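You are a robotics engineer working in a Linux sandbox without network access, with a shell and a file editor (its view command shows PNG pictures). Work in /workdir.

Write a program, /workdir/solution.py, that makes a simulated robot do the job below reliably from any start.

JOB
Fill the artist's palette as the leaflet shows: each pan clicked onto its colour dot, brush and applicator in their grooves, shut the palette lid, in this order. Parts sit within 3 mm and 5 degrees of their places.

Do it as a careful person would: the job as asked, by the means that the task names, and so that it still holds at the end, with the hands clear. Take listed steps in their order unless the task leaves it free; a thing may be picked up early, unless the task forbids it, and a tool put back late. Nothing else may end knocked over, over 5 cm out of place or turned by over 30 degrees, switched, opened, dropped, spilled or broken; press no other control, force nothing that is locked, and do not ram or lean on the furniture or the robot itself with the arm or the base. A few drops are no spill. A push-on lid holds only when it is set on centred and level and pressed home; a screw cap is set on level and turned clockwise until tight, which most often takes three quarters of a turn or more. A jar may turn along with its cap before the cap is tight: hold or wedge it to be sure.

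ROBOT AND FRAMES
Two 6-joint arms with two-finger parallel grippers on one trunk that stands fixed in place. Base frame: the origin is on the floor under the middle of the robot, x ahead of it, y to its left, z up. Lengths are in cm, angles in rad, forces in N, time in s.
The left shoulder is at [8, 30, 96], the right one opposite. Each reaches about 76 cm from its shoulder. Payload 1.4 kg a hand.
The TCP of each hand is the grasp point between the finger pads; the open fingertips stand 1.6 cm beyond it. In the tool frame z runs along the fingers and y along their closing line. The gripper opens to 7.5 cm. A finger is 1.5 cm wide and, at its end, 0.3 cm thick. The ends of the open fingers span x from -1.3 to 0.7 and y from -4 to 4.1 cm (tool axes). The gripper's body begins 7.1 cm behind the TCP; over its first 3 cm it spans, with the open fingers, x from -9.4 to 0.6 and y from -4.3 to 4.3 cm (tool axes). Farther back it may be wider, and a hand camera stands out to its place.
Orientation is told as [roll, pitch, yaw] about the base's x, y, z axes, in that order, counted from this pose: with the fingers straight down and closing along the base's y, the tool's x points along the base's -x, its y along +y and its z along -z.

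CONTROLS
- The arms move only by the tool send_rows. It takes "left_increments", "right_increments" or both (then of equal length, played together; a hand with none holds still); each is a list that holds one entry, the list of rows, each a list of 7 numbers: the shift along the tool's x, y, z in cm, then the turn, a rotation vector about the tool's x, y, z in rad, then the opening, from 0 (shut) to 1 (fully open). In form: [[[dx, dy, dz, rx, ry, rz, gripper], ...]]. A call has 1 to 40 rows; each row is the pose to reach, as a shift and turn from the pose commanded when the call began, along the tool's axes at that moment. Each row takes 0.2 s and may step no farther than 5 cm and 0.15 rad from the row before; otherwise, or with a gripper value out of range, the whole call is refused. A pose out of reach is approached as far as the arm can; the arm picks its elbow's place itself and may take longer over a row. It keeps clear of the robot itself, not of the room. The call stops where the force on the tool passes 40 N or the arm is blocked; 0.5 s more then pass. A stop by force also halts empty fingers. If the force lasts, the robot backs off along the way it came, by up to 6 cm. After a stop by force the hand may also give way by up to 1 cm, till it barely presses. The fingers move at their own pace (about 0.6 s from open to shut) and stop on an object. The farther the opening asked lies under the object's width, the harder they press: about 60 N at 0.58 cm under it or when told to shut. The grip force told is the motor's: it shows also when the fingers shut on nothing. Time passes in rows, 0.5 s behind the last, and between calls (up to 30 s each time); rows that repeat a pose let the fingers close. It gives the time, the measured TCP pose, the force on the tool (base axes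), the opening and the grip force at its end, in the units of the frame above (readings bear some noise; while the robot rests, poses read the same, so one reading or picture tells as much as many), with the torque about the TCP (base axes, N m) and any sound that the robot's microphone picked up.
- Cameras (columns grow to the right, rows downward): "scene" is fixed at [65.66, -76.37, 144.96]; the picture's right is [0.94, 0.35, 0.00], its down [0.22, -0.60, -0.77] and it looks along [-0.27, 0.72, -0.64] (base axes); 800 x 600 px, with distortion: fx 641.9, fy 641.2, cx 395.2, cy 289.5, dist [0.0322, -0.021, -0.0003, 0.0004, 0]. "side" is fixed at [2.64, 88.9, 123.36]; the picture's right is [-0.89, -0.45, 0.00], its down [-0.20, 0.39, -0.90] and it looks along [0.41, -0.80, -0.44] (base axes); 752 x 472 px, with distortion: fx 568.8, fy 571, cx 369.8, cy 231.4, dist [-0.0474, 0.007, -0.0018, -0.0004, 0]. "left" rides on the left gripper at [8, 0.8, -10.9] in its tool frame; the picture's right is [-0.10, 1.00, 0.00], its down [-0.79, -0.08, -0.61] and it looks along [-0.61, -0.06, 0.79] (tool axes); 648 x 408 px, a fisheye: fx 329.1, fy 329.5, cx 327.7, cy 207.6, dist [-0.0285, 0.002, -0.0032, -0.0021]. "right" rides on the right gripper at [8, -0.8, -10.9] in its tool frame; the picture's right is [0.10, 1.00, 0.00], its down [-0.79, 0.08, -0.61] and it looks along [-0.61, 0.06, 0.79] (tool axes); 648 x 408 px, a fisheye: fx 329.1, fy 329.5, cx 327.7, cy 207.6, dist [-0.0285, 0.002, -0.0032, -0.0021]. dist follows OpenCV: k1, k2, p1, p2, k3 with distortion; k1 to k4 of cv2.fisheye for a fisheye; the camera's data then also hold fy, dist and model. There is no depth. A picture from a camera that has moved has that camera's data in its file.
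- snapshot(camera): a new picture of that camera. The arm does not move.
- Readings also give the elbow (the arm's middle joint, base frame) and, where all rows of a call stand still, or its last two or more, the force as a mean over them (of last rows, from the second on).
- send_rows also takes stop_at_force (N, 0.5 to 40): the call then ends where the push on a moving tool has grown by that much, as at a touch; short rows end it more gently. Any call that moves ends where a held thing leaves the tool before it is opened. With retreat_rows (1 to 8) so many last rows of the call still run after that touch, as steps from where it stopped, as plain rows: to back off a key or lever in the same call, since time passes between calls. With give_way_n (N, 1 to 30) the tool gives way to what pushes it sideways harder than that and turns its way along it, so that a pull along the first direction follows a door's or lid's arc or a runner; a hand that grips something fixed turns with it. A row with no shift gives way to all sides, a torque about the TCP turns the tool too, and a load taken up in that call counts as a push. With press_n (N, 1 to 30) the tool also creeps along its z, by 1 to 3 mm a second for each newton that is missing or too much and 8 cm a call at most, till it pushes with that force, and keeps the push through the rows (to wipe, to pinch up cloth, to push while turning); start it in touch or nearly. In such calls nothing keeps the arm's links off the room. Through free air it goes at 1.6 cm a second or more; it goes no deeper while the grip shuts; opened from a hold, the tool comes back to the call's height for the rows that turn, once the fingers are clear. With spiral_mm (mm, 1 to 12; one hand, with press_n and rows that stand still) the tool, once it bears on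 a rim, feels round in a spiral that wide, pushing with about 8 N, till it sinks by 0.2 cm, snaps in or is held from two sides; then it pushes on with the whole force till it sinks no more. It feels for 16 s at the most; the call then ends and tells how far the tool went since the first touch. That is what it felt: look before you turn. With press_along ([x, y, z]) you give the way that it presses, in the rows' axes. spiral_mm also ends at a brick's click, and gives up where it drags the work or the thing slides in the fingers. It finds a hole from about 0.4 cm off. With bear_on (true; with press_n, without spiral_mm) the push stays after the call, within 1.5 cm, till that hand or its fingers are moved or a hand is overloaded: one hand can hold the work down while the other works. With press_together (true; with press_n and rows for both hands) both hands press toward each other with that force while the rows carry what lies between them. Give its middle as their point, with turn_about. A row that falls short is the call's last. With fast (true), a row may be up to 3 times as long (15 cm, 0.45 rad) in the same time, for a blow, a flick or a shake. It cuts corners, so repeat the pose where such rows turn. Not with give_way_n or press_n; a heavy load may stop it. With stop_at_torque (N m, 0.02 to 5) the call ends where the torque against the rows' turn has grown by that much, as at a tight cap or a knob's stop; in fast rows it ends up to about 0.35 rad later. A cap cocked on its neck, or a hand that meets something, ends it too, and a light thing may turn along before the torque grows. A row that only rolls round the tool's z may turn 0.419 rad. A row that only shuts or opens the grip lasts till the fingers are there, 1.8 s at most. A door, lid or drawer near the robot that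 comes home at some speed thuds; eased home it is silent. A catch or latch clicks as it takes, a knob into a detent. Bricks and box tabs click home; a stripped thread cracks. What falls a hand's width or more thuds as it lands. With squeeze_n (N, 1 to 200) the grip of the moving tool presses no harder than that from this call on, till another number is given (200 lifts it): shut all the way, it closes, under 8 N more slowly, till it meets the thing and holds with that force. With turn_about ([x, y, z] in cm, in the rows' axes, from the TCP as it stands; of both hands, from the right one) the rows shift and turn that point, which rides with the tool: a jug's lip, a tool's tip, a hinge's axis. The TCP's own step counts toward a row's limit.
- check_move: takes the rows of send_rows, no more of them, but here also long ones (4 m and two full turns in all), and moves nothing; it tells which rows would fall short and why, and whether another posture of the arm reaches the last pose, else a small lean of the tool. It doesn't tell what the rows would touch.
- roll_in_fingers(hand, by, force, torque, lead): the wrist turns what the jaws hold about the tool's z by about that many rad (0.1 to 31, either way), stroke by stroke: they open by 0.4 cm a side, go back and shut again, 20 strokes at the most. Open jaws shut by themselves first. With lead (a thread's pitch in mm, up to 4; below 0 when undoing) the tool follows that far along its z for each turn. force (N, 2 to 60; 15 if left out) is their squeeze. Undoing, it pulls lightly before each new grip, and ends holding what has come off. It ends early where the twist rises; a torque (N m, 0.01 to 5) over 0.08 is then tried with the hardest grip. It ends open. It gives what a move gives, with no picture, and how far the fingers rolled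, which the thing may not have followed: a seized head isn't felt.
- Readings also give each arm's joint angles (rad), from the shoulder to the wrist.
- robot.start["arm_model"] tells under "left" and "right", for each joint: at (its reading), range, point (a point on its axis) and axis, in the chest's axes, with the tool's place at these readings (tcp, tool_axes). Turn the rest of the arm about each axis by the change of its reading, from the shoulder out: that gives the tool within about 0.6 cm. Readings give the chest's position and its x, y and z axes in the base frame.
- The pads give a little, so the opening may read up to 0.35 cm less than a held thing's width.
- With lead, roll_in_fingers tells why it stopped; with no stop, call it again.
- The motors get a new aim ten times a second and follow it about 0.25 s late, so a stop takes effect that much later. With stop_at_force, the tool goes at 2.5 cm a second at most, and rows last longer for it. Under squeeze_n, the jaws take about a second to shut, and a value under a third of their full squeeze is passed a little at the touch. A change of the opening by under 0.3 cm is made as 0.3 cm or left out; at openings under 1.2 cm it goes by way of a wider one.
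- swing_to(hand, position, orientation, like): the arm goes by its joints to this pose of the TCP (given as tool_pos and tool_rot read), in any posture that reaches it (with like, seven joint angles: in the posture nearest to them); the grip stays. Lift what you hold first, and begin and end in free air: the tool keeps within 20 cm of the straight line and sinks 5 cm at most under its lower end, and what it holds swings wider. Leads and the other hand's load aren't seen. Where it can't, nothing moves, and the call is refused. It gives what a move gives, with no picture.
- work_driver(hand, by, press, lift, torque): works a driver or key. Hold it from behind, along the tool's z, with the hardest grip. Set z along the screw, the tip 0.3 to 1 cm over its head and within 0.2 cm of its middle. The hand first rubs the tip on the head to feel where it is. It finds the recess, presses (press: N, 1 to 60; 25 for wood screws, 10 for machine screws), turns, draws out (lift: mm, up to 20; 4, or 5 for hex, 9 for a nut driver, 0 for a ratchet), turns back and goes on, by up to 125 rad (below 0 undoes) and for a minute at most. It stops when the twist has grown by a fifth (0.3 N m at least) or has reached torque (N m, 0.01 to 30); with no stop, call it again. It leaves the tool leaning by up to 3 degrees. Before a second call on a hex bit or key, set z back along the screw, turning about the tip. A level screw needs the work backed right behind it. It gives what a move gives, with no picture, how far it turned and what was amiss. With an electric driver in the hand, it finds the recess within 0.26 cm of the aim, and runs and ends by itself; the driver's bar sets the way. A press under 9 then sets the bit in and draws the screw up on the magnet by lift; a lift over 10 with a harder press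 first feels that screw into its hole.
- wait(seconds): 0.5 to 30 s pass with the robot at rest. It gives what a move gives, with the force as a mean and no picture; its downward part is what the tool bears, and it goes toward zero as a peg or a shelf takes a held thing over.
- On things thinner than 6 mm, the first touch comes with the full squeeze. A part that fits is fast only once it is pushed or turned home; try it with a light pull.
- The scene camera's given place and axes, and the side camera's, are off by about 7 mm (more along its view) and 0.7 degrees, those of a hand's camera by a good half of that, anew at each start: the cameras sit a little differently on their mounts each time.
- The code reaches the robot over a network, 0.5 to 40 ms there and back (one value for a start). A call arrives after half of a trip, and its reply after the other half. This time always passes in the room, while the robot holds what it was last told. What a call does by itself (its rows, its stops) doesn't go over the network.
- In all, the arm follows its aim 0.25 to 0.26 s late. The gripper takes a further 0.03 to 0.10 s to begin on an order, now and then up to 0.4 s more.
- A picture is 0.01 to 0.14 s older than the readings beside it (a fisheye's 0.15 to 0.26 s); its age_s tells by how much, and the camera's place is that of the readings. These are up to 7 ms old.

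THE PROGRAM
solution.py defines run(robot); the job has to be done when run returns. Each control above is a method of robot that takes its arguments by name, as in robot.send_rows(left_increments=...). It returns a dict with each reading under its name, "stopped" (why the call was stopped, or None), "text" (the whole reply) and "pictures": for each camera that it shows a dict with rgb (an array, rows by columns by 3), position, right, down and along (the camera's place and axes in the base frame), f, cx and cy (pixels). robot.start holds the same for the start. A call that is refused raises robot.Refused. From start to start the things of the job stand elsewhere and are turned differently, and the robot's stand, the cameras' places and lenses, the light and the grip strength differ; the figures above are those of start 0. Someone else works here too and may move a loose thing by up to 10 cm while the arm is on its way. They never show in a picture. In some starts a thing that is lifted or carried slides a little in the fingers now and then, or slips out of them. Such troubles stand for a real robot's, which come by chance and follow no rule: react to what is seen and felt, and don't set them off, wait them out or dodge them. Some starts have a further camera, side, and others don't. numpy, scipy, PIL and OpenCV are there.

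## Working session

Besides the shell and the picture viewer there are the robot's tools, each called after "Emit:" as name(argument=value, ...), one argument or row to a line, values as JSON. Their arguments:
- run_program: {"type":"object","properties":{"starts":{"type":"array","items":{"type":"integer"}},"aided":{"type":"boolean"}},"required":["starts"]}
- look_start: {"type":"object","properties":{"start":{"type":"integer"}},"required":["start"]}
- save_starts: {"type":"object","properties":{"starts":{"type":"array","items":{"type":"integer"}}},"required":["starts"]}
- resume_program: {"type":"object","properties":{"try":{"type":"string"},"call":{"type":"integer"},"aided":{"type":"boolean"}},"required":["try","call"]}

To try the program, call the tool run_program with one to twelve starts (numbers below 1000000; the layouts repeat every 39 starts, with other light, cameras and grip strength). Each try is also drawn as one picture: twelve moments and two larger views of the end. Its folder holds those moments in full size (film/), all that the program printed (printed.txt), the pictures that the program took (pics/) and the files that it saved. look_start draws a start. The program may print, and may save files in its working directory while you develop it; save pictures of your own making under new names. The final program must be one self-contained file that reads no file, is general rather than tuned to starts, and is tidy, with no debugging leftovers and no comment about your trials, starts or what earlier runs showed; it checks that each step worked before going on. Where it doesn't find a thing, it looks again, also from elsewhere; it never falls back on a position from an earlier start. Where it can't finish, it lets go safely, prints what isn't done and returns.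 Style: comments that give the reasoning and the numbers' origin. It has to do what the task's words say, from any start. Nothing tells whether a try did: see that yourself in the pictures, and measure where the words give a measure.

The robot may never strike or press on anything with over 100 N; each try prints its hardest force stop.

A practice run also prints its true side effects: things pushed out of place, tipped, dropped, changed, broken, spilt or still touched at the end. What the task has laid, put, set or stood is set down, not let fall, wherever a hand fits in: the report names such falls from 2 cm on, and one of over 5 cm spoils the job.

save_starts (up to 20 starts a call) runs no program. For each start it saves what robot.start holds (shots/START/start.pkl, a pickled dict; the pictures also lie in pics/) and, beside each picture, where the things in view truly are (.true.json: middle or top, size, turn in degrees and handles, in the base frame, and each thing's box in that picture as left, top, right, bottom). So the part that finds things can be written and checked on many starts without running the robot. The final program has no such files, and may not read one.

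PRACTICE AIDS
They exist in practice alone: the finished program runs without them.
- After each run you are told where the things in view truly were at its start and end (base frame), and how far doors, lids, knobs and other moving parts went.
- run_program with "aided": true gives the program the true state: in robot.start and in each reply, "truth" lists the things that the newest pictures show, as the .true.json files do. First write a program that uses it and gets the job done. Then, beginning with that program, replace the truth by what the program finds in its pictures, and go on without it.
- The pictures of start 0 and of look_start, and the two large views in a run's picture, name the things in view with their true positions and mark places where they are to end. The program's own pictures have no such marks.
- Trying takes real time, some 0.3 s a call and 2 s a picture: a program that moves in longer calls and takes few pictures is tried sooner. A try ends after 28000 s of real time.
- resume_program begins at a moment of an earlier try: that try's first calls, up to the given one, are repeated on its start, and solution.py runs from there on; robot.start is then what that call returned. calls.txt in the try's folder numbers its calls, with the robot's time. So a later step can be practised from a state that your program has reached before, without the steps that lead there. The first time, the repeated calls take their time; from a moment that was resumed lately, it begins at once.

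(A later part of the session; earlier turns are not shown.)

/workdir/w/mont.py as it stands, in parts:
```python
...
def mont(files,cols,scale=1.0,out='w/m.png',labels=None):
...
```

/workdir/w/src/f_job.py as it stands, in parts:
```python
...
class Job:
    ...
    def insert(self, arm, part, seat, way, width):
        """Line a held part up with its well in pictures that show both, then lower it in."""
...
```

Emit:
run_program(
  starts=[25,2,10,13],
  aided=true,
)

```text
start 25: the program ran to its end; ended at 1446 s after 607 calls; force stops 0; side effects: none; picture: runs/014_start25/film.png
truly, at the start (base frame, cm): palette brush middle [29.8, 24.7, 74.6], turned 70.0 degrees; shadow applicator middle [44.8, 31.5, 74.5], turned 3.0 degrees; cream eye shadow pan middle [25.0, 39.3, 74.5], turned 102.0 degrees; beige eye shadow pan middle [37.7, -27.0, 74.5], turned 0.0 degrees; orange eye shadow pan middle [30.3, 34.7, 74.5], turned 89.0 degrees; brown eye shadow pan middle [43.6, -36.9, 74.5], turned -160.0 degrees; pink eye shadow pan middle [22.6, -1.8, 74.5], turned 108.0 degrees; red eye shadow pan middle [45.8, 13.5, 74.5], turned 130.0 degrees; purple eye shadow pan middle [21.8, -21.3, 74.5], turned -116.0 degrees; black eye shadow pan middle [23.6, 19.5, 74.5], turned 84.0 degrees; yellow eye shadow pan middle [50.7, -52.6, 74.5], turned -24.0 degrees; green eye shadow pan middle [45.5, 18.7, 74.5], turned 57.0 degrees; teal eye shadow pan middle [22.2, -8.9, 74.5], turned -14.0 degrees; blue eye shadow pan middle [23.5, 32.3, 74.5], turned 142.0 degrees; pink blusher pan middle [34.8, -51.4, 74.5], turned -35.0 degrees; orange blusher pan middle [49.6, -29.2, 74.5], turned -83.0 degrees
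truly, at the end (base frame, cm): palette brush middle [30.1, -0.4, 75.5], turned -90.0 degrees; shadow applicator middle [30.1, -12.5, 75.4], turned -90.0 degrees; cream eye shadow pan middle [42.5, 4.9, 75.5], turned 41.0 degrees; beige eye shadow pan middle [42.4, 0.7, 75.5], turned 61.0 degrees; orange eye shadow pan middle [42.4, -3.5, 75.5], turned 1.0 degrees; brown eye shadow pan middle [42.4, -7.7, 75.5], turned -85.0 degrees; pink eye shadow pan middle [38.3, 4.9, 75.5], turned 108.0 degrees; red eye shadow pan middle [38.2, 0.7, 75.5], turned 76.0 degrees; purple eye shadow pan middle [38.2, -3.5, 75.5], turned -55.0 degrees; black eye shadow pan middle [38.2, -7.7, 75.5], turned 69.0 degrees; yellow eye shadow pan middle [34.1, 4.9, 75.5], turned 52.0 degrees; green eye shadow pan middle [34.0, 0.7, 75.5], turned 56.0 degrees; teal eye shadow pan middle [34.0, -3.5, 75.5], turned -15.0 degrees; blue eye shadow pan middle [34.0, -7.7, 75.5], turned 3.0 degrees; pink blusher pan middle [42.4, -13.6, 75.5], turned 89.0 degrees; orange blusher pan middle [38.2, -13.6, 75.5], turned 89.0 degrees
pink blusher: it did not click
Stopped: neither hand reaches the lid

start 2: the program ran to its end; ended at 1945 s after 690 calls; force stops 0; side effects: none; picture: runs/014_start2/film.png
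truly, at the start (base frame, cm): palette brush middle [44.4, 32.3, 74.6], turned -173.0 degrees; shadow applicator middle [59.3, 21.1, 74.5], turned 36.0 degrees; cream eye shadow pan middle [34.4, 4.7, 74.5], turned 35.0 degrees; beige eye shadow pan middle [67.5, -18.1, 74.5], turned 178.0 degrees; orange eye shadow pan middle [42.7, 22.4, 74.5], turned 165.0 degrees; brown eye shadow pan middle [70.4, -33.4, 74.5], turned 23.0 degrees; pink eye shadow pan middle [40.0, -38.3, 74.5], turned 148.0 degrees; red eye shadow pan middle [50.5, 26.3, 74.5], turned 63.0 degrees; purple eye shadow pan middle [55.6, -29.3, 74.5], turned -13.0 degrees; black eye shadow pan middle [39.0, 38.7, 74.5], turned -177.0 degrees; yellow eye shadow pan middle [57.0, -35.9, 74.5], turned -88.0 degrees; green eye shadow pan middle [34.6, -5.5, 74.5], turned -75.0 degrees; teal eye shadow pan middle [52.0, -40.5, 74.5], turned -114.0 degrees; blue eye shadow pan middle [47.2, 14.7, 74.5], turned -104.0 degrees; pink blusher pan middle [35.6, -33.4, 74.5], turned 3.0 degrees; orange blusher pan middle [49.5, -50.1, 74.5], turned 44.0 degrees
truly, at the end (base frame, cm): palette brush middle [44.4, 32.3, 74.6], turned -173.0 degrees; shadow applicator middle [59.3, 21.1, 74.5], turned 36.0 degrees; cream eye shadow pan middle [57.5, 4.8, 75.5], turned 64.0 degrees; beige eye shadow pan middle [68.6, -18.7, 75.3], turned 149.0 degrees; orange eye shadow pan middle [42.7, 22.4, 74.5], turned 165.0 degrees; brown eye shadow pan middle [70.4, -33.4, 74.5], turned 23.0 degrees; pink eye shadow pan middle [40.0, -38.3, 74.5], turned 148.0 degrees; red eye shadow pan middle [50.5, 26.3, 74.5], turned 63.0 degrees; purple eye shadow pan middle [55.6, -29.3, 74.5], turned -13.0 degrees; black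 eye shadow pan middle [39.0, 38.7, 74.5], turned -177.0 degrees; yellow eye shadow pan middle [57.0, -35.9, 74.5], turned -88.0 degrees; green eye shadow pan middle [34.6, -5.5, 74.5], turned -75.0 degrees; teal eye shadow pan middle [52.0, -40.5, 74.5], turned -114.0 degrees; blue eye shadow pan middle [47.2, 14.7, 74.5], turned -104.0 degrees; pink blusher pan middle [35.6, -33.4, 74.5], turned 3.0 degrees; orange blusher pan middle [49.5, -50.1, 74.5], turned 44.0 degrees
Stopped: the beige pan is nowhere to be seen

start 10: the program ran to its end; ended at 1592 s after 674 calls; force stops 0; side effects: none; picture: runs/014_start10/film.png
truly, at the start (base frame, cm): palette brush middle [51.0, 34.4, 74.6], turned 36.0 degrees; shadow applicator middle [34.7, 30.4, 74.5], turned -75.0 degrees; cream eye shadow pan middle [50.2, 26.5, 74.5], turned 175.0 degrees; beige eye shadow pan middle [35.4, -37.2, 74.5], turned -117.0 degrees; orange eye shadow pan middle [35.8, 45.6, 74.5], turned 140.0 degrees; brown eye shadow pan middle [46.5, -32.4, 74.5], turned -14.0 degrees; pink eye shadow pan middle [42.4, -18.9, 74.5], turned -142.0 degrees; red eye shadow pan middle [29.3, -12.2, 74.5], turned 140.0 degrees; purple eye shadow pan middle [66.0, -16.4, 74.5], turned -72.0 degrees; black eye shadow pan middle [28.9, 46.3, 74.5], turned 69.0 degrees; yellow eye shadow pan middle [48.3, -40.1, 74.5], turned -153.0 degrees; green eye shadow pan middle [60.7, 4.3, 74.5], turned 33.0 degrees; teal eye shadow pan middle [51.3, -22.1, 74.5], turned -136.0 degrees; blue eye shadow pan middle [24.6, 6.1, 74.5], turned -40.0 degrees; pink blusher pan middle [44.1, -26.7, 74.5], turned -149.0 degrees; orange blusher pan middle [33.7, -30.2, 74.5], turned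 162.0 degrees
truly, at the end (base frame, cm): palette brush middle [35.2, 4.7, 75.5], turned -90.0 degrees; shadow applicator middle [35.2, -7.5, 75.4], turned 90.0 degrees; cream eye shadow pan middle [47.5, 9.9, 75.5], turned 115.0 degrees; beige eye shadow pan middle [47.5, 5.7, 75.5], turned 173.0 degrees; orange eye shadow pan middle [47.6, 1.5, 75.5], turned 65.0 degrees; brown eye shadow pan middle [47.6, -2.7, 75.5], turned 47.0 degrees; pink eye shadow pan middle [43.3, 9.9, 75.5], turned 145.0 degrees; red eye shadow pan middle [43.3, 5.7, 75.5], turned 124.0 degrees; purple eye shadow pan middle [43.4, 1.5, 75.5], turned -102.0 degrees; black eye shadow pan middle [43.4, -2.7, 75.5], turned 24.0 degrees; yellow eye shadow pan middle [39.1, 9.9, 75.5], turned -94.0 degrees; green eye shadow pan middle [39.1, 5.7, 75.5], turned 34.0 degrees; teal eye shadow pan middle [39.2, 1.5, 75.5], turned -106.0 degrees; blue eye shadow pan middle [39.2, -2.7, 75.5], turned -25.0 degrees; pink blusher pan middle [47.6, -8.6, 75.5], turned 90.0 degrees; orange blusher pan middle [43.4, -8.6, 75.5], turned -90.0 degrees
green pan: the lid does not follow the fingers
Stopped: neither hand reaches the lid

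start 13: the program ran to its end; ended at 3661 s after 1419 calls; force stops 0; side effects: none; picture: runs/014_start13/film.png
truly, at the start (base frame, cm): palette brush middle [30.4, 36.8, 74.6], turned -39.0 degrees; shadow applicator middle [22.1, 21.1, 74.5], turned -144.0 degrees; cream eye shadow pan middle [18.6, 10.5, 74.5], turned -97.0 degrees; beige eye shadow pan middle [23.3, -31.0, 74.5], turned -123.0 degrees; orange eye shadow pan middle [21.7, -11.7, 74.5], turned -34.0 degrees; brown eye shadow pan middle [31.4, -26.8, 74.5], turned -160.0 degrees; pink eye shadow pan middle [21.3, -36.0, 74.5], turned -70.0 degrees; red eye shadow pan middle [38.8, 14.4, 74.5], turned -34.0 degrees; purple eye shadow pan middle [47.0, -40.9, 74.5], turned 13.0 degrees; black eye shadow pan middle [28.4, 22.1, 74.5], turned 4.0 degrees; yellow eye shadow pan middle [49.1, -48.0, 74.5], turned -156.0 degrees; green eye shadow pan middle [19.2, 1.1, 74.5], turned -56.0 degrees; teal eye shadow pan middle [21.2, -22.3, 74.5], turned 113.0 degrees; blue eye shadow pan middle [25.5, 27.5, 74.5], turned 78.0 degrees; pink blusher pan middle [29.5, -35.2, 74.5], turned -122.0 degrees; orange blusher pan middle [27.0, -52.7, 74.5], turned -49.0 degrees
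truly, at the end (base frame, cm): palette brush middle [30.4, 36.8, 74.6], turned -39.0 degrees; shadow applicator middle [22.1, 21.1, 74.5], turned -144.0 degrees; cream eye shadow pan middle [42.4, 4.8, 75.5], turned -157.0 degrees; beige eye shadow pan middle [42.4, 0.6, 75.5], turned -2.0 degrees; orange eye shadow pan middle [42.5, -3.6, 75.5], turned -19.0 degrees; brown eye shadow pan middle [42.5, -7.8, 75.5], turned -114.0 degrees; pink eye shadow pan middle [38.2, 4.8, 75.5], turned -10.0 degrees; red eye shadow pan middle [38.2, 0.6, 75.5], turned -50.0 degrees; purple eye shadow pan middle [38.3, -3.6, 75.5], turned 74.0 degrees; black eye shadow pan middle [38.3, -7.8, 75.5], turned -56.0 degrees; yellow eye shadow pan middle [34.0, 4.8, 75.5], turned -82.0 degrees; green eye shadow pan middle [34.0, 0.6, 75.5], turned -44.0 degrees; teal eye shadow pan middle [34.1, -3.6, 75.5], turned 112.0 degrees; blue eye shadow pan middle [34.1, -7.8, 75.5], turned 79.0 degrees; pink blusher pan middle [42.5, -13.7, 75.5], turned 91.0 degrees; orange blusher pan middle [38.3, -13.7, 75.5], turned 91.0 degrees
cream pan: the fingers are 0.0 cm apart, not 2.6
cream pan: the fingers are 0.0 cm apart, not 2.6
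cream pan: the fingers are 0.0 cm apart, not 2.6
cream pan: the left arm was stopped: stopped in row 4 (left hand): the arm was blocked (arm near the robot's body); the commanded pose is now the measured one
cream pan: it did not click
Stopped: the brown blusher is nowhere to be seen
```

```bash
cd /workdir; for s in 25 10; do echo == $s; grep -v '^~' runs/014_start$s/dev.txt | grep -v '^  cal\|^model\|resid' | cut -c1-220; done
```

```text
== 25
palette score 0.86
origin [37.15  3.65 75.4 ]
  share 0.20, searching
  share 0.39, searching
  share 0.23, searching
  share 0.16, searching
leaflet [ 0.71 14.3  -7.95]
search: missing [('cream pan', True), ('yellow pan', True), ('blue pan', True), ('pink blusher', True)] unseen 249
search: missing [('cream pan', True), ('blue pan', True)] unseen 269
search: missing [] unseen 215
parts off: 
cream pan: left [-13.  34.] tilt -6 to home t=95
  spot: cream pan not there
search: missing [('cream pan', False)] unseen 32
search: missing [] unseen 18
parts off: 
cream pan: left [-3. 36.] tilt 0 to home t=245
beige pan: right [ -1. -32.] tilt 0 to home t=227
orange pan: left [-8. 30.] tilt 3 to home t=290
brown pan: right [  5. -42.] tilt 0 to home t=330
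  align 0 err [-0.08 -0.03  0.02 -0.  ] share 0.37 inhand [ 0.09 -0.02  0.   -0.  ] model [-0.06 -0.04  0.01 -0.  ] [vs truth [-0.07 -0.02  0.03] tilt 1]
  align 1 err [ 0.14  0.11  0.22 -0.  ] share 0.33 inhand [ 0.01 -0.    0.   -0.  ] model [-0.07 -0.08  0.01 -0.  ] [vs truth [-0.09 -0.06  0.03] tilt 0]
  align 2 err [-0.02  0.11 -0.1  -0.  ] share 0.33 inhand [-0.01 -0.   -0.   -0.  ] model [-0.05 -0.08  0.   -0.  ] [vs truth [-0.03 -0.06  0.05] tilt 1]
  align 3 err [ 0.01  0.03  0.06 -0.  ] share 0.33 inhand [ 0.01  0.   -0.    0.  ] model [-0.06 -0.09 -0.01  0.  ] [vs truth [-0.06 -0.08 -0.01] tilt 0]
pink pan: left [-16.  -6.] tilt -9 to home t=450
red pan: left [8. 9.] tilt 6 to home t=577
  released after 2: err [-0.07  0.13  0.   -0.  ] share 0.40 [vs truth [-0.02 -0.02 -0.15] tilt 14]
purple pan: right [-17. -26.] tilt -9 to home t=532
  align 0 err [-0.03  0.08  0.23  0.  ] share 0.27 inhand [0. 0. 0. 0.] model [ 0.06 -0.02 -0.03 -0.  ] [vs truth [-0.12 -0.13  0.02] tilt 0]
  align 1 err [-0.02  0.03 -0.1   0.  ] share 0.27 inhand [0. 0. 0. 0.] model [ 0.07 -0.04 -0.02 -0.  ] [vs truth [-0.13 -0.08  0.05] tilt 0]
black pan: left [-15.  15.] tilt 3 to home t=620
yellow pan: right [ 12. -57.] tilt 6 to home t=676
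  push 23 heard  at [-0.12 -0.16  1.2 ] moved [-0.02 -0.03 -0.05]
  push 30 heard snap at [-0.12 -0.16  1.2 ] moved [ 0.06 -0.04 -0.07]
green pan: left [ 7. 14.] tilt 0 to home t=751
  align 1 err [ 0.03  0.05  0.03 -0.  ] share 0.40 inhand [ 0.   -0.02 -0.01  0.  ] model [ 0.02 -0.12 -0.01  0.  ] [vs truth [ 0.02 -0.2  -0.08] tilt 0]
teal pan: right [-16. -14.] tilt -9 to home t=813
blue pan: left [-15.  27.] tilt 0 to home t=863
pink blusher: right [ -4. -56.] tilt 0 to home t=904
  released after 2: err [-0.17 -0.04  0.   -0.01] share 0.79 [vs truth [-0.02  0.11 -0.35] a-0.2 tilt 0]
  push 23 heard  at [ 0.01 -0.22  1.54] moved [ 0.03 -0.14 -0.02]
  push 30 heard  at [ 0.01 -0.22  1.54] moved [ 0.09  0.02 -0.14]
SETBACK pink blusher: it did not click
pink blusher: right [  4. -19.] tilt 6 to [ -9. -30.] t=1070
pink blusher: right [ -9. -30.] tilt 0 to home t=1098
orange blusher: right [ 11. -34.] tilt 0 to home t=1136
  released after 3: err [ 0.02  0.06  0.   -0.03] share 0.39 [vs truth [-0.03 -0.09 -0.05] a-0.6 tilt 0]
brown blusher: right [-10. -46.] tilt 0 to home t=1198
  share 0.61, searching
  released after 3: err [-0.04 -0.01  0.    0.01] share 0.46 
brush: left [-9. 19.] tilt 0 to home t=1010
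  released after 2: err [ 0.02  0.18  0.   -0.01] share 0.35 [vs truth [-0.02  0.03  0.1 ] a-0.1 tilt 0]
applicator: left [ 7. 27.] tilt 3 to home t=1318
  share 0.64, searching
  released after 5: err [ 0.03  0.2   0.   -0.01] share 0.66 [vs truth [-0.01 -0.05  0.07] a-0.1 tilt 0]
lid 130 to 49: right [ 17.16 -20.51  11.07   1.48   0.34   3.11]
HEARD thud t=1446.3
  clasp 3.5 score 0.44
STOPPED neither hand reaches the lid
END t=1446 real=875 done 17 pictures 110
== 10
palette score 0.87
origin [43.15  9.65 75.4 ]
  share 0.31, searching
  share 0.17, searching
leaflet [ 0.69 15.5   0.19]
search: missing [('black pan', True)] unseen 211
search: missing [('black pan', True)] unseen 200
search: missing [] unseen 152
parts off: 
cream pan: left [ 7. 17.] tilt 0 to home t=203
beige pan: right [ -8. -47.] tilt 0 to home t=196
orange pan: left [-8. 36.] tilt 3 to home t=264
brown pan: right [  3. -42.] tilt 3 to home t=352
  align 0 err [ 0.14  0.09  0.1  -0.  ] share 0.20 inhand [0. 0. 0. 0.] model [-0.   -0.05  0.01 -0.  ] [vs truth [ 0.01 -0.04 -0.05] tilt 0]
  align 1 err [ 0.15  0.11  0.15 -0.  ] share 0.23 inhand [0. 0. 0. 0.] model [-0.02 -0.1   0.01 -0.  ] [vs truth [ 0.   -0.06 -0.  ] tilt 0]
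  align 2 err [-0.02 -0.02 -0.18 -0.  ] share 0.27 inhand [0. 0. 0. 0.] model [ 0.   -0.05 -0.   -0.  ] [vs truth [-0.03 -0.03 -0.07] tilt 0]
pink pan: right [ -1. -29.] tilt -6 to home t=540
red pan: left [-14. -22.] tilt 0 to home t=474
purple pan: right [ 23. -26.] tilt 45 to [-4. 10.] t=627
purple pan: left [-4. 10.] tilt 0 to home t=674
black pan: left [-15.  37.] tilt 3 to home t=792
yellow pan: right [  5. -50.] tilt 9 to home t=712
lid 130 to 79: right [ 17.82 -20.21  11.85   1.43   1.41   0.24]
  clasp 82.5 score 0.37
green pan: left drags [17.49 -5.82 -0.1  -0.98  0.44  0.52] by [-1.5 -2.6] lid 83
  dragged, tip off [0.73 0.81 0.05]
search: missing [] unseen 48
parts off: green pan [vs truth [-0.02 -0.42  0.04] tilt 0]
  part off [ 1.45  2.   -0.   -0.  ]
green pan: left [17. -6.] tilt 30 to [-19. -10.] t=1017
lid 83 to 128: right [  5.86 -20.34  15.93   1.46   1.22   0.29]
  clasp 132.0 score 0.40
lid 132 to 116: left [18.2   0.69 11.56 -0.98  1.56 -0.66]
  clasp 132.0 score 0.40
lid 132 to 116: left [17.98  0.38 11.31 -1.11  1.32 -0.71]
  clasp 132.0 score 0.39
lid 132 to 116: left [16.67  0.5   9.85 -1.14  1.49 -0.53]
  clasp 132.0 score 0.41
lid 132 to 116: left [17.35  0.46 10.61 -1.09  1.48 -0.68]
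  clasp 132.0 score 0.40
SETBACK green pan: the lid does not follow the fingers
green pan: left [-19. -10.] tilt 0 to home t=1143
teal pan: right [  8. -32.] tilt 0 to home t=1097
blue pan: left [-19.  -4.] tilt 0 to home t=1197
pink blusher: right [  1. -36.] tilt 0 to home t=1248
orange blusher: right [ -9. -40.] tilt 0 to home t=1357
  released after 1: err [0.03 0.05 0.   0.01] share 0.43 [vs truth [-0.02 -0.1  -0.05] a0.1 tilt 0]
brown blusher: right [  9. -43.] tilt 0 to home t=1392
brush: left [ 7. 24.] tilt 0 to home t=1312
  released after 2: err [ 0.02  0.22  0.   -0.04] share 0.44 [vs truth [-0.12 -0.03  0.1 ] a-0.4 tilt 0]
applicator: left [-9. 21.] tilt 0 to home t=1505
  released after 2: err [ 0.01  0.16  0.   -0.01] share 0.69 [vs truth [-0.13 -0.09  0.07] a-0.1 tilt 0]
lid 132 to 49: right [ 17.7  -20.86  11.01   1.41   1.23   3.07]
HEARD thud t=1591.4
  clasp 2.0 score 0.65
STOPPED neither hand reaches the lid
END t=1591 real=965 done 17 pictures 122
```

View /workdir/runs/014_start25/film.png

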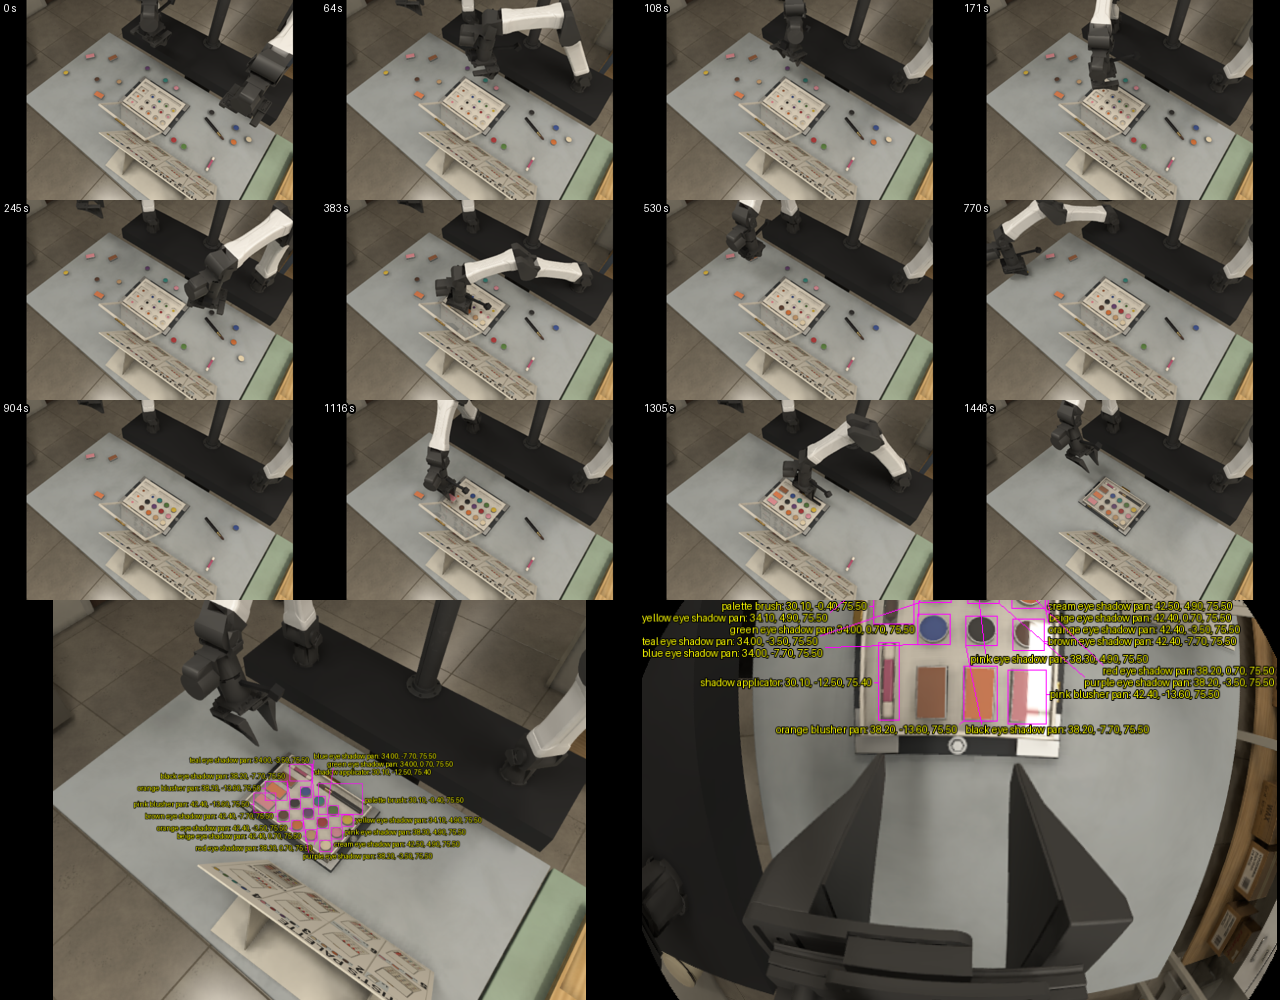

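```bash
cd /workdir; for s in 2 13; do echo == $s; grep -v '^~' runs/014_start$s/dev.txt | grep -v '^  cal\|^model\|resid\|  align' | cut -c1-200 | uniq -c | awk '/search: missing/{n++; if(n>2) next} !/search: missing/{n=0} {print}' | head -70; done; ls runs/014_start10/pics | tail -32 | tr '\n' ' '; cat w/q1.py w/mont.py
```

```text
== 2
      1 palette score 0.73
      1 origin [54.15  4.15 75.4 ]
      1   share 0.21, searching
      1   share 0.25, searching
      1   share 0.28, searching
      1 leaflet [ 0.57 12.5  -2.22]
      1 search: missing [('black pan', True), ('orange blusher', True)] unseen 208
      1 search: missing [] unseen 216
      1 parts off: 
      1 cream pan: left [-19.  -0.] tilt 21 to home t=76
      1 beige pan: right drags [ 14.62 -22.62   0.13   0.98   0.87   0.79] by [-3.18 -3.18] lid 130
      1   dragged, tip off [-0.65  0.46 -1.04]
      1 search: missing [('beige pan', False)] unseen 62
      1 search: missing [] unseen 33
      1 parts off: 
      1   part off [ 3.81  3.78  0.   -0.  ]
      1 beige pan: right drags [ 15.3  -22.19   0.14   0.98   1.05   1.05] by [-2.25 -3.9 ] lid 130
      1   dragged, tip off [-0.32  0.35 -1.  ]
      1 search: missing [('beige pan', False)] unseen 73
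      1 search: missing [] unseen 36
      1 parts off: 
      1   part off [ 2.63  4.08 -0.    0.  ]
      1 beige pan: right drags [ 15.75 -22.11   0.06   0.98   1.05   1.31] by [-1.16 -4.35] lid 130
      1   dragged, tip off [-0.1   0.37 -0.56]
      1 search: missing [('beige pan', False)] unseen 63
      1 search: missing [] unseen 33
      1 parts off: 
      1   part off [ 1.47  4.39 -0.    0.  ]
      1 beige pan: right drags [ 16.06 -22.07   0.06   0.98   1.05   1.31] by [-1.16 -4.35] lid 130
      1   dragged, tip off [-0.44  0.44 -0.84]
      1 search: missing [('beige pan', False)] unseen 64
      1 search: missing [] unseen 32
      1 parts off: 
      1   part off [ 1.3  4.2  0.  -0. ]
      1 beige pan: right drags [ 16.18 -22.28   0.06   0.84   1.05   1.31] by [-1.16 -4.35] lid 130
      1   dragged, tip off [-0.26  0.16 -1.02]
      1 search: missing [('beige pan', False)] unseen 63
      1 search: missing [] unseen 33
      1 parts off: 
      1   part off [ 1.07  4.37 -0.    0.  ]
      1 beige pan: right drags [ 16.1  -22.19   0.06   0.98   1.05   1.31] by [-1.16 -4.35] lid 130
      1   dragged, tip off [-0.37  0.39 -0.79]
      1 search: missing [('beige pan', False)] unseen 63
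      1 search: missing [] unseen 33
      1 parts off: 
      1   part off [ 1.3   4.47  0.   -0.  ]
      1 beige pan: right drags [ 16.24 -22.06   0.06   0.98   1.05   1.31] by [-1.16 -4.35] lid 130
      1   dragged, tip off [-0.13  0.13 -0.59]
      1 search: missing [('beige pan', False)] unseen 63
      1 search: missing [('beige pan', False)] unseen 34
      1 parts off: 
      1   part off [ 1.17  4.49  0.   -0.  ]
      1 beige pan: right drags [ 16.23 -21.98   0.06   0.84   1.05   1.31] by [ 0.  -4.5] lid 130
      1   dragged, tip off [-0.41  0.44 -0.83]
      1 search: missing [] unseen 64
      1 parts off: 
      1   part off [-0.09  4.12 -0.    0.  ]
      1 beige pan: right drags [ 16.16 -22.3    0.06   0.98   1.05   1.31] by [-2.25 -3.9 ] lid 130
      1   dragged, tip off [-0.49  0.49 -1.03]
      1 search: missing [('beige pan', False)] unseen 61
      1 search: missing [('beige pan', False)] unseen 33
      1 parts off: 
      1   part off None
      1 search: missing [('beige pan', False)] unseen 595
      1 search: missing [('beige pan', False)] unseen 454
      1 parts off: 
      1 search: missing [('beige pan', False)] unseen 595
      1 search: missing [('beige pan', False)] unseen 451
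      1 parts off: 
      1 search: missing [('beige pan', False)] unseen 595
== 13
      1 palette score 0.84
      1 origin [38.65  5.15 75.4 ]
      1   share 0.12, searching
      2   share 0.22, searching
      1 leaflet [ 0.66 15.5  -2.22]
      1 search: missing [('purple pan', True), ('yellow pan', False), ('brush', True)] unseen 221
      1 search: missing [('brush', True)] unseen 202
      1 parts off: 
      1 cream pan: left [-20.   6.] tilt -18 to home t=212
      1 SETBACK cream pan: the fingers are 0.0 cm apart, not 2.6
      1 cream pan: left [-20.   6.] tilt -18 to home t=246
      1   spot: cream pan not there
      1 search: missing [('cream pan', False)] unseen 44
      1 search: missing [] unseen 19
      1 parts off: 
      1 cream pan: left [-20.   6.] tilt -18 to home t=260
      1 SETBACK cream pan: the fingers are 0.0 cm apart, not 2.6
      1 cream pan: left [-20.   6.] tilt -18 to home t=288
      1   spot: cream pan not there
      1 search: missing [('cream pan', False)] unseen 40
      1 search: missing [] unseen 24
      1 parts off: 
      1 cream pan: left [-20.   6.] tilt -18 to home t=302
      1 SETBACK cream pan: the fingers are 0.0 cm apart, not 2.6
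      1 cream pan: left [-20.   6.] tilt -18 to home t=330
      1 STOP clock: 332.1
      1 left_tool_pos: [17.84, 11.01, 78.23]
      1 left_tool_rot: [-0.023, 0.332, -0.59]
      1 left_contact_force: [-0.2, -0.5, -0.7]
      1 left_torque: [-0.02, -0.02, 0.01]
      1 left_opening: 4.21
      1 left_finger_force: 0.0
      1 left_joint angles: [0.876, 0.578, 0.0, 2.059, 0.817, 1.456, 0.272]
      1 left_elbow: [16.5, 17.4, 118.08]
      1 right_tool_pos: [21.55, -48.81, 99.93]
      1 right_tool_rot: [-0.009, -0.018, -0.903]
      1 right_contact_for
      1 SETBACK cream pan: the left arm was stopped: stopped in row 4 (left hand): the arm was blocked (arm near the robot's body); the commanded pose is now the measured one
      1 cream pan: left [-20.   6.] tilt -18 to home t=334
      1   released after 5: err [ 0. -0.  0.  0.] share 0.00 [vs truth [-0.95  0.75 -0.35] tilt 0]
      1   push 23 heard  at [ 1.24 -1.68  1.65] moved [0.04 0.06 0.01]
      1   push 30 heard  at [ 1.24 -1.68  1.65] moved [ 0.08  0.08 -0.1 ]
      1 SETBACK cream pan: it did not click
      1 cream pan: left [4. 0.] tilt -12 to [-19. -10.] t=487
      1   spot moved [ 0.63 -0.43  0.05  0.  ] [vs truth [-0.12  0.02 -0.15] tilt 0]
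      1 cream pan: left [-19. -10.] tilt -12 to home t=520
      1   push 23 heard snap at [-0.03  0.19  1.37] moved [-0.1  -0.12 -0.06]
      1 beige pan: right [-15. -36.] tilt 0 to home t=206
      1 orange pan: right [-17. -17.] tilt -6 to home t=641
      1 brown pan: right [ -7. -32.] tilt 0 to home t=689
      1 pink pan: right [-17. -41.] tilt -6 to home t=731
      1 red pan: left [ 0. 10.] tilt 0 to home t=564
      1 purple pan: right [  9. -46.] tilt 0 to home t=860
      1 black pan: left [-10.  17.] tilt 3 to home t=915
      1 yellow pan: right [ 11. -53.] tilt 0 to home t=963
      1 green pan: left [-19.  -4.] tilt -15 to home t=1004
      1   spot: green pan not there
      1 search: missing [('green pan', False)] unseen 41
      1 search: missing [] unseen 18
      1 parts off: 
      1 green pan: right [-19. -13.] tilt -12 to home t=1083
      1 teal pan: right [-17. -27.] tilt -9 to home t=1143
      1 blue pan: left [-13.  23.] tilt 0 to home t=1109
      1 pink blusher: right [ -9. -40.] tilt 0 to home t=1203
      1 orange blusher: right [-11. -58.] tilt 0 to home t=1362
      1   released after 2: err [-0.01  0.01  0.    0.01] share 0.45 [vs truth [-0.06 -0.04 -0.05] a-0.8 tilt 0]
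      1 brown blusher: right drags [ 21.64 -19.29   0.13   1.26   1.05   1.05] by [ 0.  -7.5] lid 130
      1   dragged, tip off [-0.5   0.42 -0.99]
      1 search: missing [('brown blusher', False)] unseen 55
      1 search: missing [] unseen 27
654_right.json 654_right.png 660_right.json 660_right.png 662_right.json 662_right.png 666_right.json 666_right.png 675_left.json 675_left.png 683_left.json 683_left.png 686_left.json 686_left.png 690_left.json 690_left.png 698_left.json 698_left.png 705_left.json 705_left.png 711_left.json 711_left.png 715_left.json 715_left.png 727_scene.json 727_scene.png 728_right.json 728_right.png 730_right.json 730_right.png 731_scene.json 731_scene.png from off import *
ims=[];lab=[]
for a in sys.argv[1:]:
    r,k=a.split(':'); D=loadrun(r); ims.append(runview(D,int(k))[1].rgb[...,::-1].clip(0,255).astype(np.uint8)); lab.append(a)
mont(ims,min(3,len(ims)),labels=lab)
import cv2, numpy as np, sys
def mont(files,cols,scale=1.0,out='w/m.png',labels=None):
    ims=[]
    for i,f in enumerate(files):
        im=cv2.imread(f) if isinstance(f,str) else f
        if im is None: im=np.zeros((100,100,3),np.uint8)
        if scale!=1: im=cv2.resize(im,None,fx=scale,fy=scale,interpolation=cv2.INTER_AREA if scale<1 else cv2.INTER_CUBIC)
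        im=im.copy()
        if labels: cv2.putText(im,str(labels[i]),(3,16),0,0.55,(0,255,255),1,cv2.LINE_AA)
        ims.append(im)
    h=max(i.shape[0] for i in ims); w=max(i.shape[1] for i in ims)
    rows=(len(ims)+cols-1)//cols
    M=np.zeros((rows*h,cols*w,3),np.uint8)
    for k,im in enumerate(ims):
        r,c=divmod(k,cols); M[r*h:r*h+im.shape[0],c*w:c*w+im.shape[1]]=im
    cv2.imwrite(out,M)
def plot(series,xl,yl,title='',w=420,h=300):
    im=np.full((h,w,3),255,np.uint8); f=lambda x,y:(int((x-xl[0])/(xl[1]-xl[0])*w),int(h-(y-yl[0])/(yl[1]-yl[0])*h))
    cv2.line(im,f(xl[0],0),f(xl[1],0),(180,180,180)); cv2.line(im,f(0,yl[0]),f(0,yl[1]),(180,180,180))
    C=[(0,0,220),(0,160,0),(220,0,0),(0,160,220),(200,0,200),(160,160,0),(0,0,0)]
    for k,(x,y) in enumerate(series):
        for a,b in zip(x,y):
            if np.isfinite(a+b): cv2.circle(im,f(a,np.clip(b,*yl)),2,C[k%7],-1)
    cv2.putText(im,f'{title} x{xl} y{yl}',(3,14),0,.45,(0,0,0),1,cv2.LINE_AA); cv2.rectangle(im,(0,0),(w-1,h-1),(0,0,0)); return im
```

```bash
cd /workdir; grep -n -A14 'drags' runs/014_start2/dev.txt | head -36 | cut -c1-200; grep -n -A12 'drags' runs/014_start10/dev.txt | cut -c1-200; ls runs/014_start2/pics | grep scene.png | head -8 | tr '\n' ' ';  ls runs/014_start10/pics | grep scene.png | tr '\n' ' '
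```

```text
117:beige pan: right drags [ 14.62 -22.62   0.13   0.98   0.87   0.79] by [-3.18 -3.18] lid 130
118-~  settle err [0.31 0.01 0.79 0.06] lag [ 0.16 -0.26  1.16 -0.73  0.37  0.22]
119-~  settle err [ 0.07  0.02  0.24 -0.34] lag [ 0.09  0.6   0.3   0.13  0.06 -0.14]
120-~  picture 25 t=256 real=196
121-  dragged, tip off [-0.65  0.46 -1.04]
122-~  picture 26 t=264 real=200
123-search: missing [('beige pan', False)] unseen 62
124-~  settle err [-0.38 -0.06 -0.81  0.48] lag [ 0.15 -0.03 -0.4  -0.03  0.01  0.41]
125-~  picture 27 t=273 real=207
126-search: missing [] unseen 33
127-~parts: beige pan [ 14.9 -22.2]; orange pan [-10.6  17.6]; brown pan [ 17.2 -38.1]; pink pan [-13.3 -43.2]; red pan [-2.7 21.5]; purple pan [  2.4 -34.1]; black pan [-14.3  34.1]; yellow pan [  3.
128-parts off: 
129-  part off [ 3.81  3.78  0.   -0.  ]
130:beige pan: right drags [ 15.3  -22.19   0.14   0.98   1.05   1.05] by [-2.25 -3.9 ] lid 130
131-~  settle err [ 0.26  0.11  0.97 -0.07] lag [ 0.06  0.83 -0.93  0.48  0.06  0.04]
132-~  settle err [ 0.03 -0.02 -0.   -0.04] lag [ 0.08  0.69 -0.64  0.31  0.04  0.  ]
133-~  picture 28 t=286 real=216
134-  dragged, tip off [-0.32  0.35 -1.  ]
135-~  picture 29 t=294 real=219
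136-search: missing [('beige pan', False)] unseen 73
137-~  settle err [0.17 0.04 0.07 0.18] lag [ 0.15 -0.08  0.22 -0.55  0.19  0.28]
138-~  picture 30 t=305 real=226
139-search: missing [] unseen 36
140-~parts: beige pan [ 15.3 -22.1]; orange pan [-10.6  17.6]; brown pan [ 17.2 -38.1]; pink pan [-13.3 -43.2]; red pan [-2.7 21.5]; purple pan [  2.3 -34. ]; black pan [-14.3  34.1]; yellow pan [  3.
141-parts off: 
142-  part off [ 2.63  4.08 -0.    0.  ]
143:beige pan: right drags [ 15.75 -22.11   0.06   0.98   1.05   1.31] by [-1.16 -4.35] lid 130
144-~  settle err [ 0.05  0.03  0.16 -0.02] lag [ 0.13  0.4  -0.64  0.31  0.23  0.15]
145-~  picture 31 t=319 real=235
146-  dragged, tip off [-0.1   0.37 -0.56]
147-~  picture 32 t=327 real=239
148-search: missing [('beige pan', False)] unseen 63
149-~  settle err [ 0.08 -0.05 -0.08 -0.18] lag [ 0.25 -0.29  0.22 -0.32  0.28  0.08]
150-~  picture 33 t=338 real=246
151-search: missing [] unseen 33
152-~parts: beige pan [ 15.6 -22. ]; orange pan [-10.6  17.6]; brown pan [ 17.2 -38.1]; pink pan [-13.3 -43.2]; red pan [-2.7 21.5]; purple pan [  2.3 -34. ]; black pan [-14.3  34.1]; yellow pan [  3.
436:green pan: left drags [17.49 -5.82 -0.1  -0.98  0.44  0.52] by [-1.5 -2.6] lid 83
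437-~  settle err [ 0.18 -0.12  0.38 -0.26] lag [ 0.26  0.03  0.08 -0.59  0.34  0.27]
438-~  settle err [ 0.29 -0.11  0.42 -0.09] lag [ 0.21  0.5  -0.15 -0.    0.25  0.15]
439-~  settle err [-0.04  0.   -0.03 -0.15] lag [ 0.22  0.33  0.19 -0.33  0.24  0.01]
440-~  picture 74 t=1010 real=638
441-  dragged, tip off [0.73 0.81 0.05]
442-~  picture 75 t=1017 real=643
443-search: missing [] unseen 48
444-~parts: green pan [17.3 -6. ]; teal pan [  8.  -31.9]; blue pan [-18.8  -3.7]; pink blusher [  0.8 -36.4]; orange blusher [ -9.4 -40. ]; brown blusher [  9.1 -43. ]; brush [ 7.7 24.7]; applicator 
445-parts off: green pan [vs truth [-0.02 -0.42  0.04] tilt 0]
446-  part off [ 1.45  2.   -0.   -0.  ]
447-green pan: left [17. -6.] tilt 30 to [-19. -10.] t=1017
448-~  settle err [-0.17  0.15 -0.35  0.18] lag [ 0.16  0.41 -0.67  0.04  0.26  0.14]
000_scene.png 086_scene.png 088_scene.png 124_scene.png 137_scene.png 150_scene.png 164_scene.png 178_scene.png 000_scene.png 086_scene.png 088_scene.png 099_scene.png 448_scene.png 452_scene.png 460_scene.png 488_scene.png 492_scene.png 498_scene.png 502_scene.png 505_scene.png 509_scene.png 512_scene.png 516_scene.png 519_scene.png 523_scene.png 727_scene.png 731_scene.png 
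```

```bash
cd /workdir; python - <<'E'
import sys; sys.path.insert(0,'w')
from mont import *
p='runs/014_start2/pics/'; q='runs/014_start10/pics/'
import os
print([f for f in sorted(os.listdir(p)) if f.endswith('png')][24:45])
def crop(f,b): return cv2.resize(cv2.imread(f)[b[1]:b[3],b[0]:b[2]],(648,408),interpolation=cv2.INTER_CUBIC)
mont([cv2.resize(cv2.imread(p+'124_scene.png'),(544,408)),p+'125_right.png',p+'128_right.png',cv2.resize(cv2.imread(q+'460_scene.png'),(544,408)),q+'461_left.png',q+'464_left.png'],3)
E
```

```text
['086_scene.png', '087_side.png', '088_scene.png', '093_right.png', '098_left.png', '105_left.png', '108_left.png', '112_left.png', '124_scene.png', '125_right.png', '129_right.png', '133_right.png', '137_scene.png', '138_right.png', '142_right.png', '146_right.png', '150_scene.png', '151_right.png', '155_right.png', '159_right.png', '164_scene.png'][ WARN:0@0.055] global loadsave.cpp:275 findDecoder imread_('runs/014_start2/pics/128_right.png'): can't open/read file: check file path/integrity
[ WARN:0@0.065] global loadsave.cpp:275 findDecoder imread_('runs/014_start10/pics/464_left.png'): can't open/read file: check file path/integrity
```

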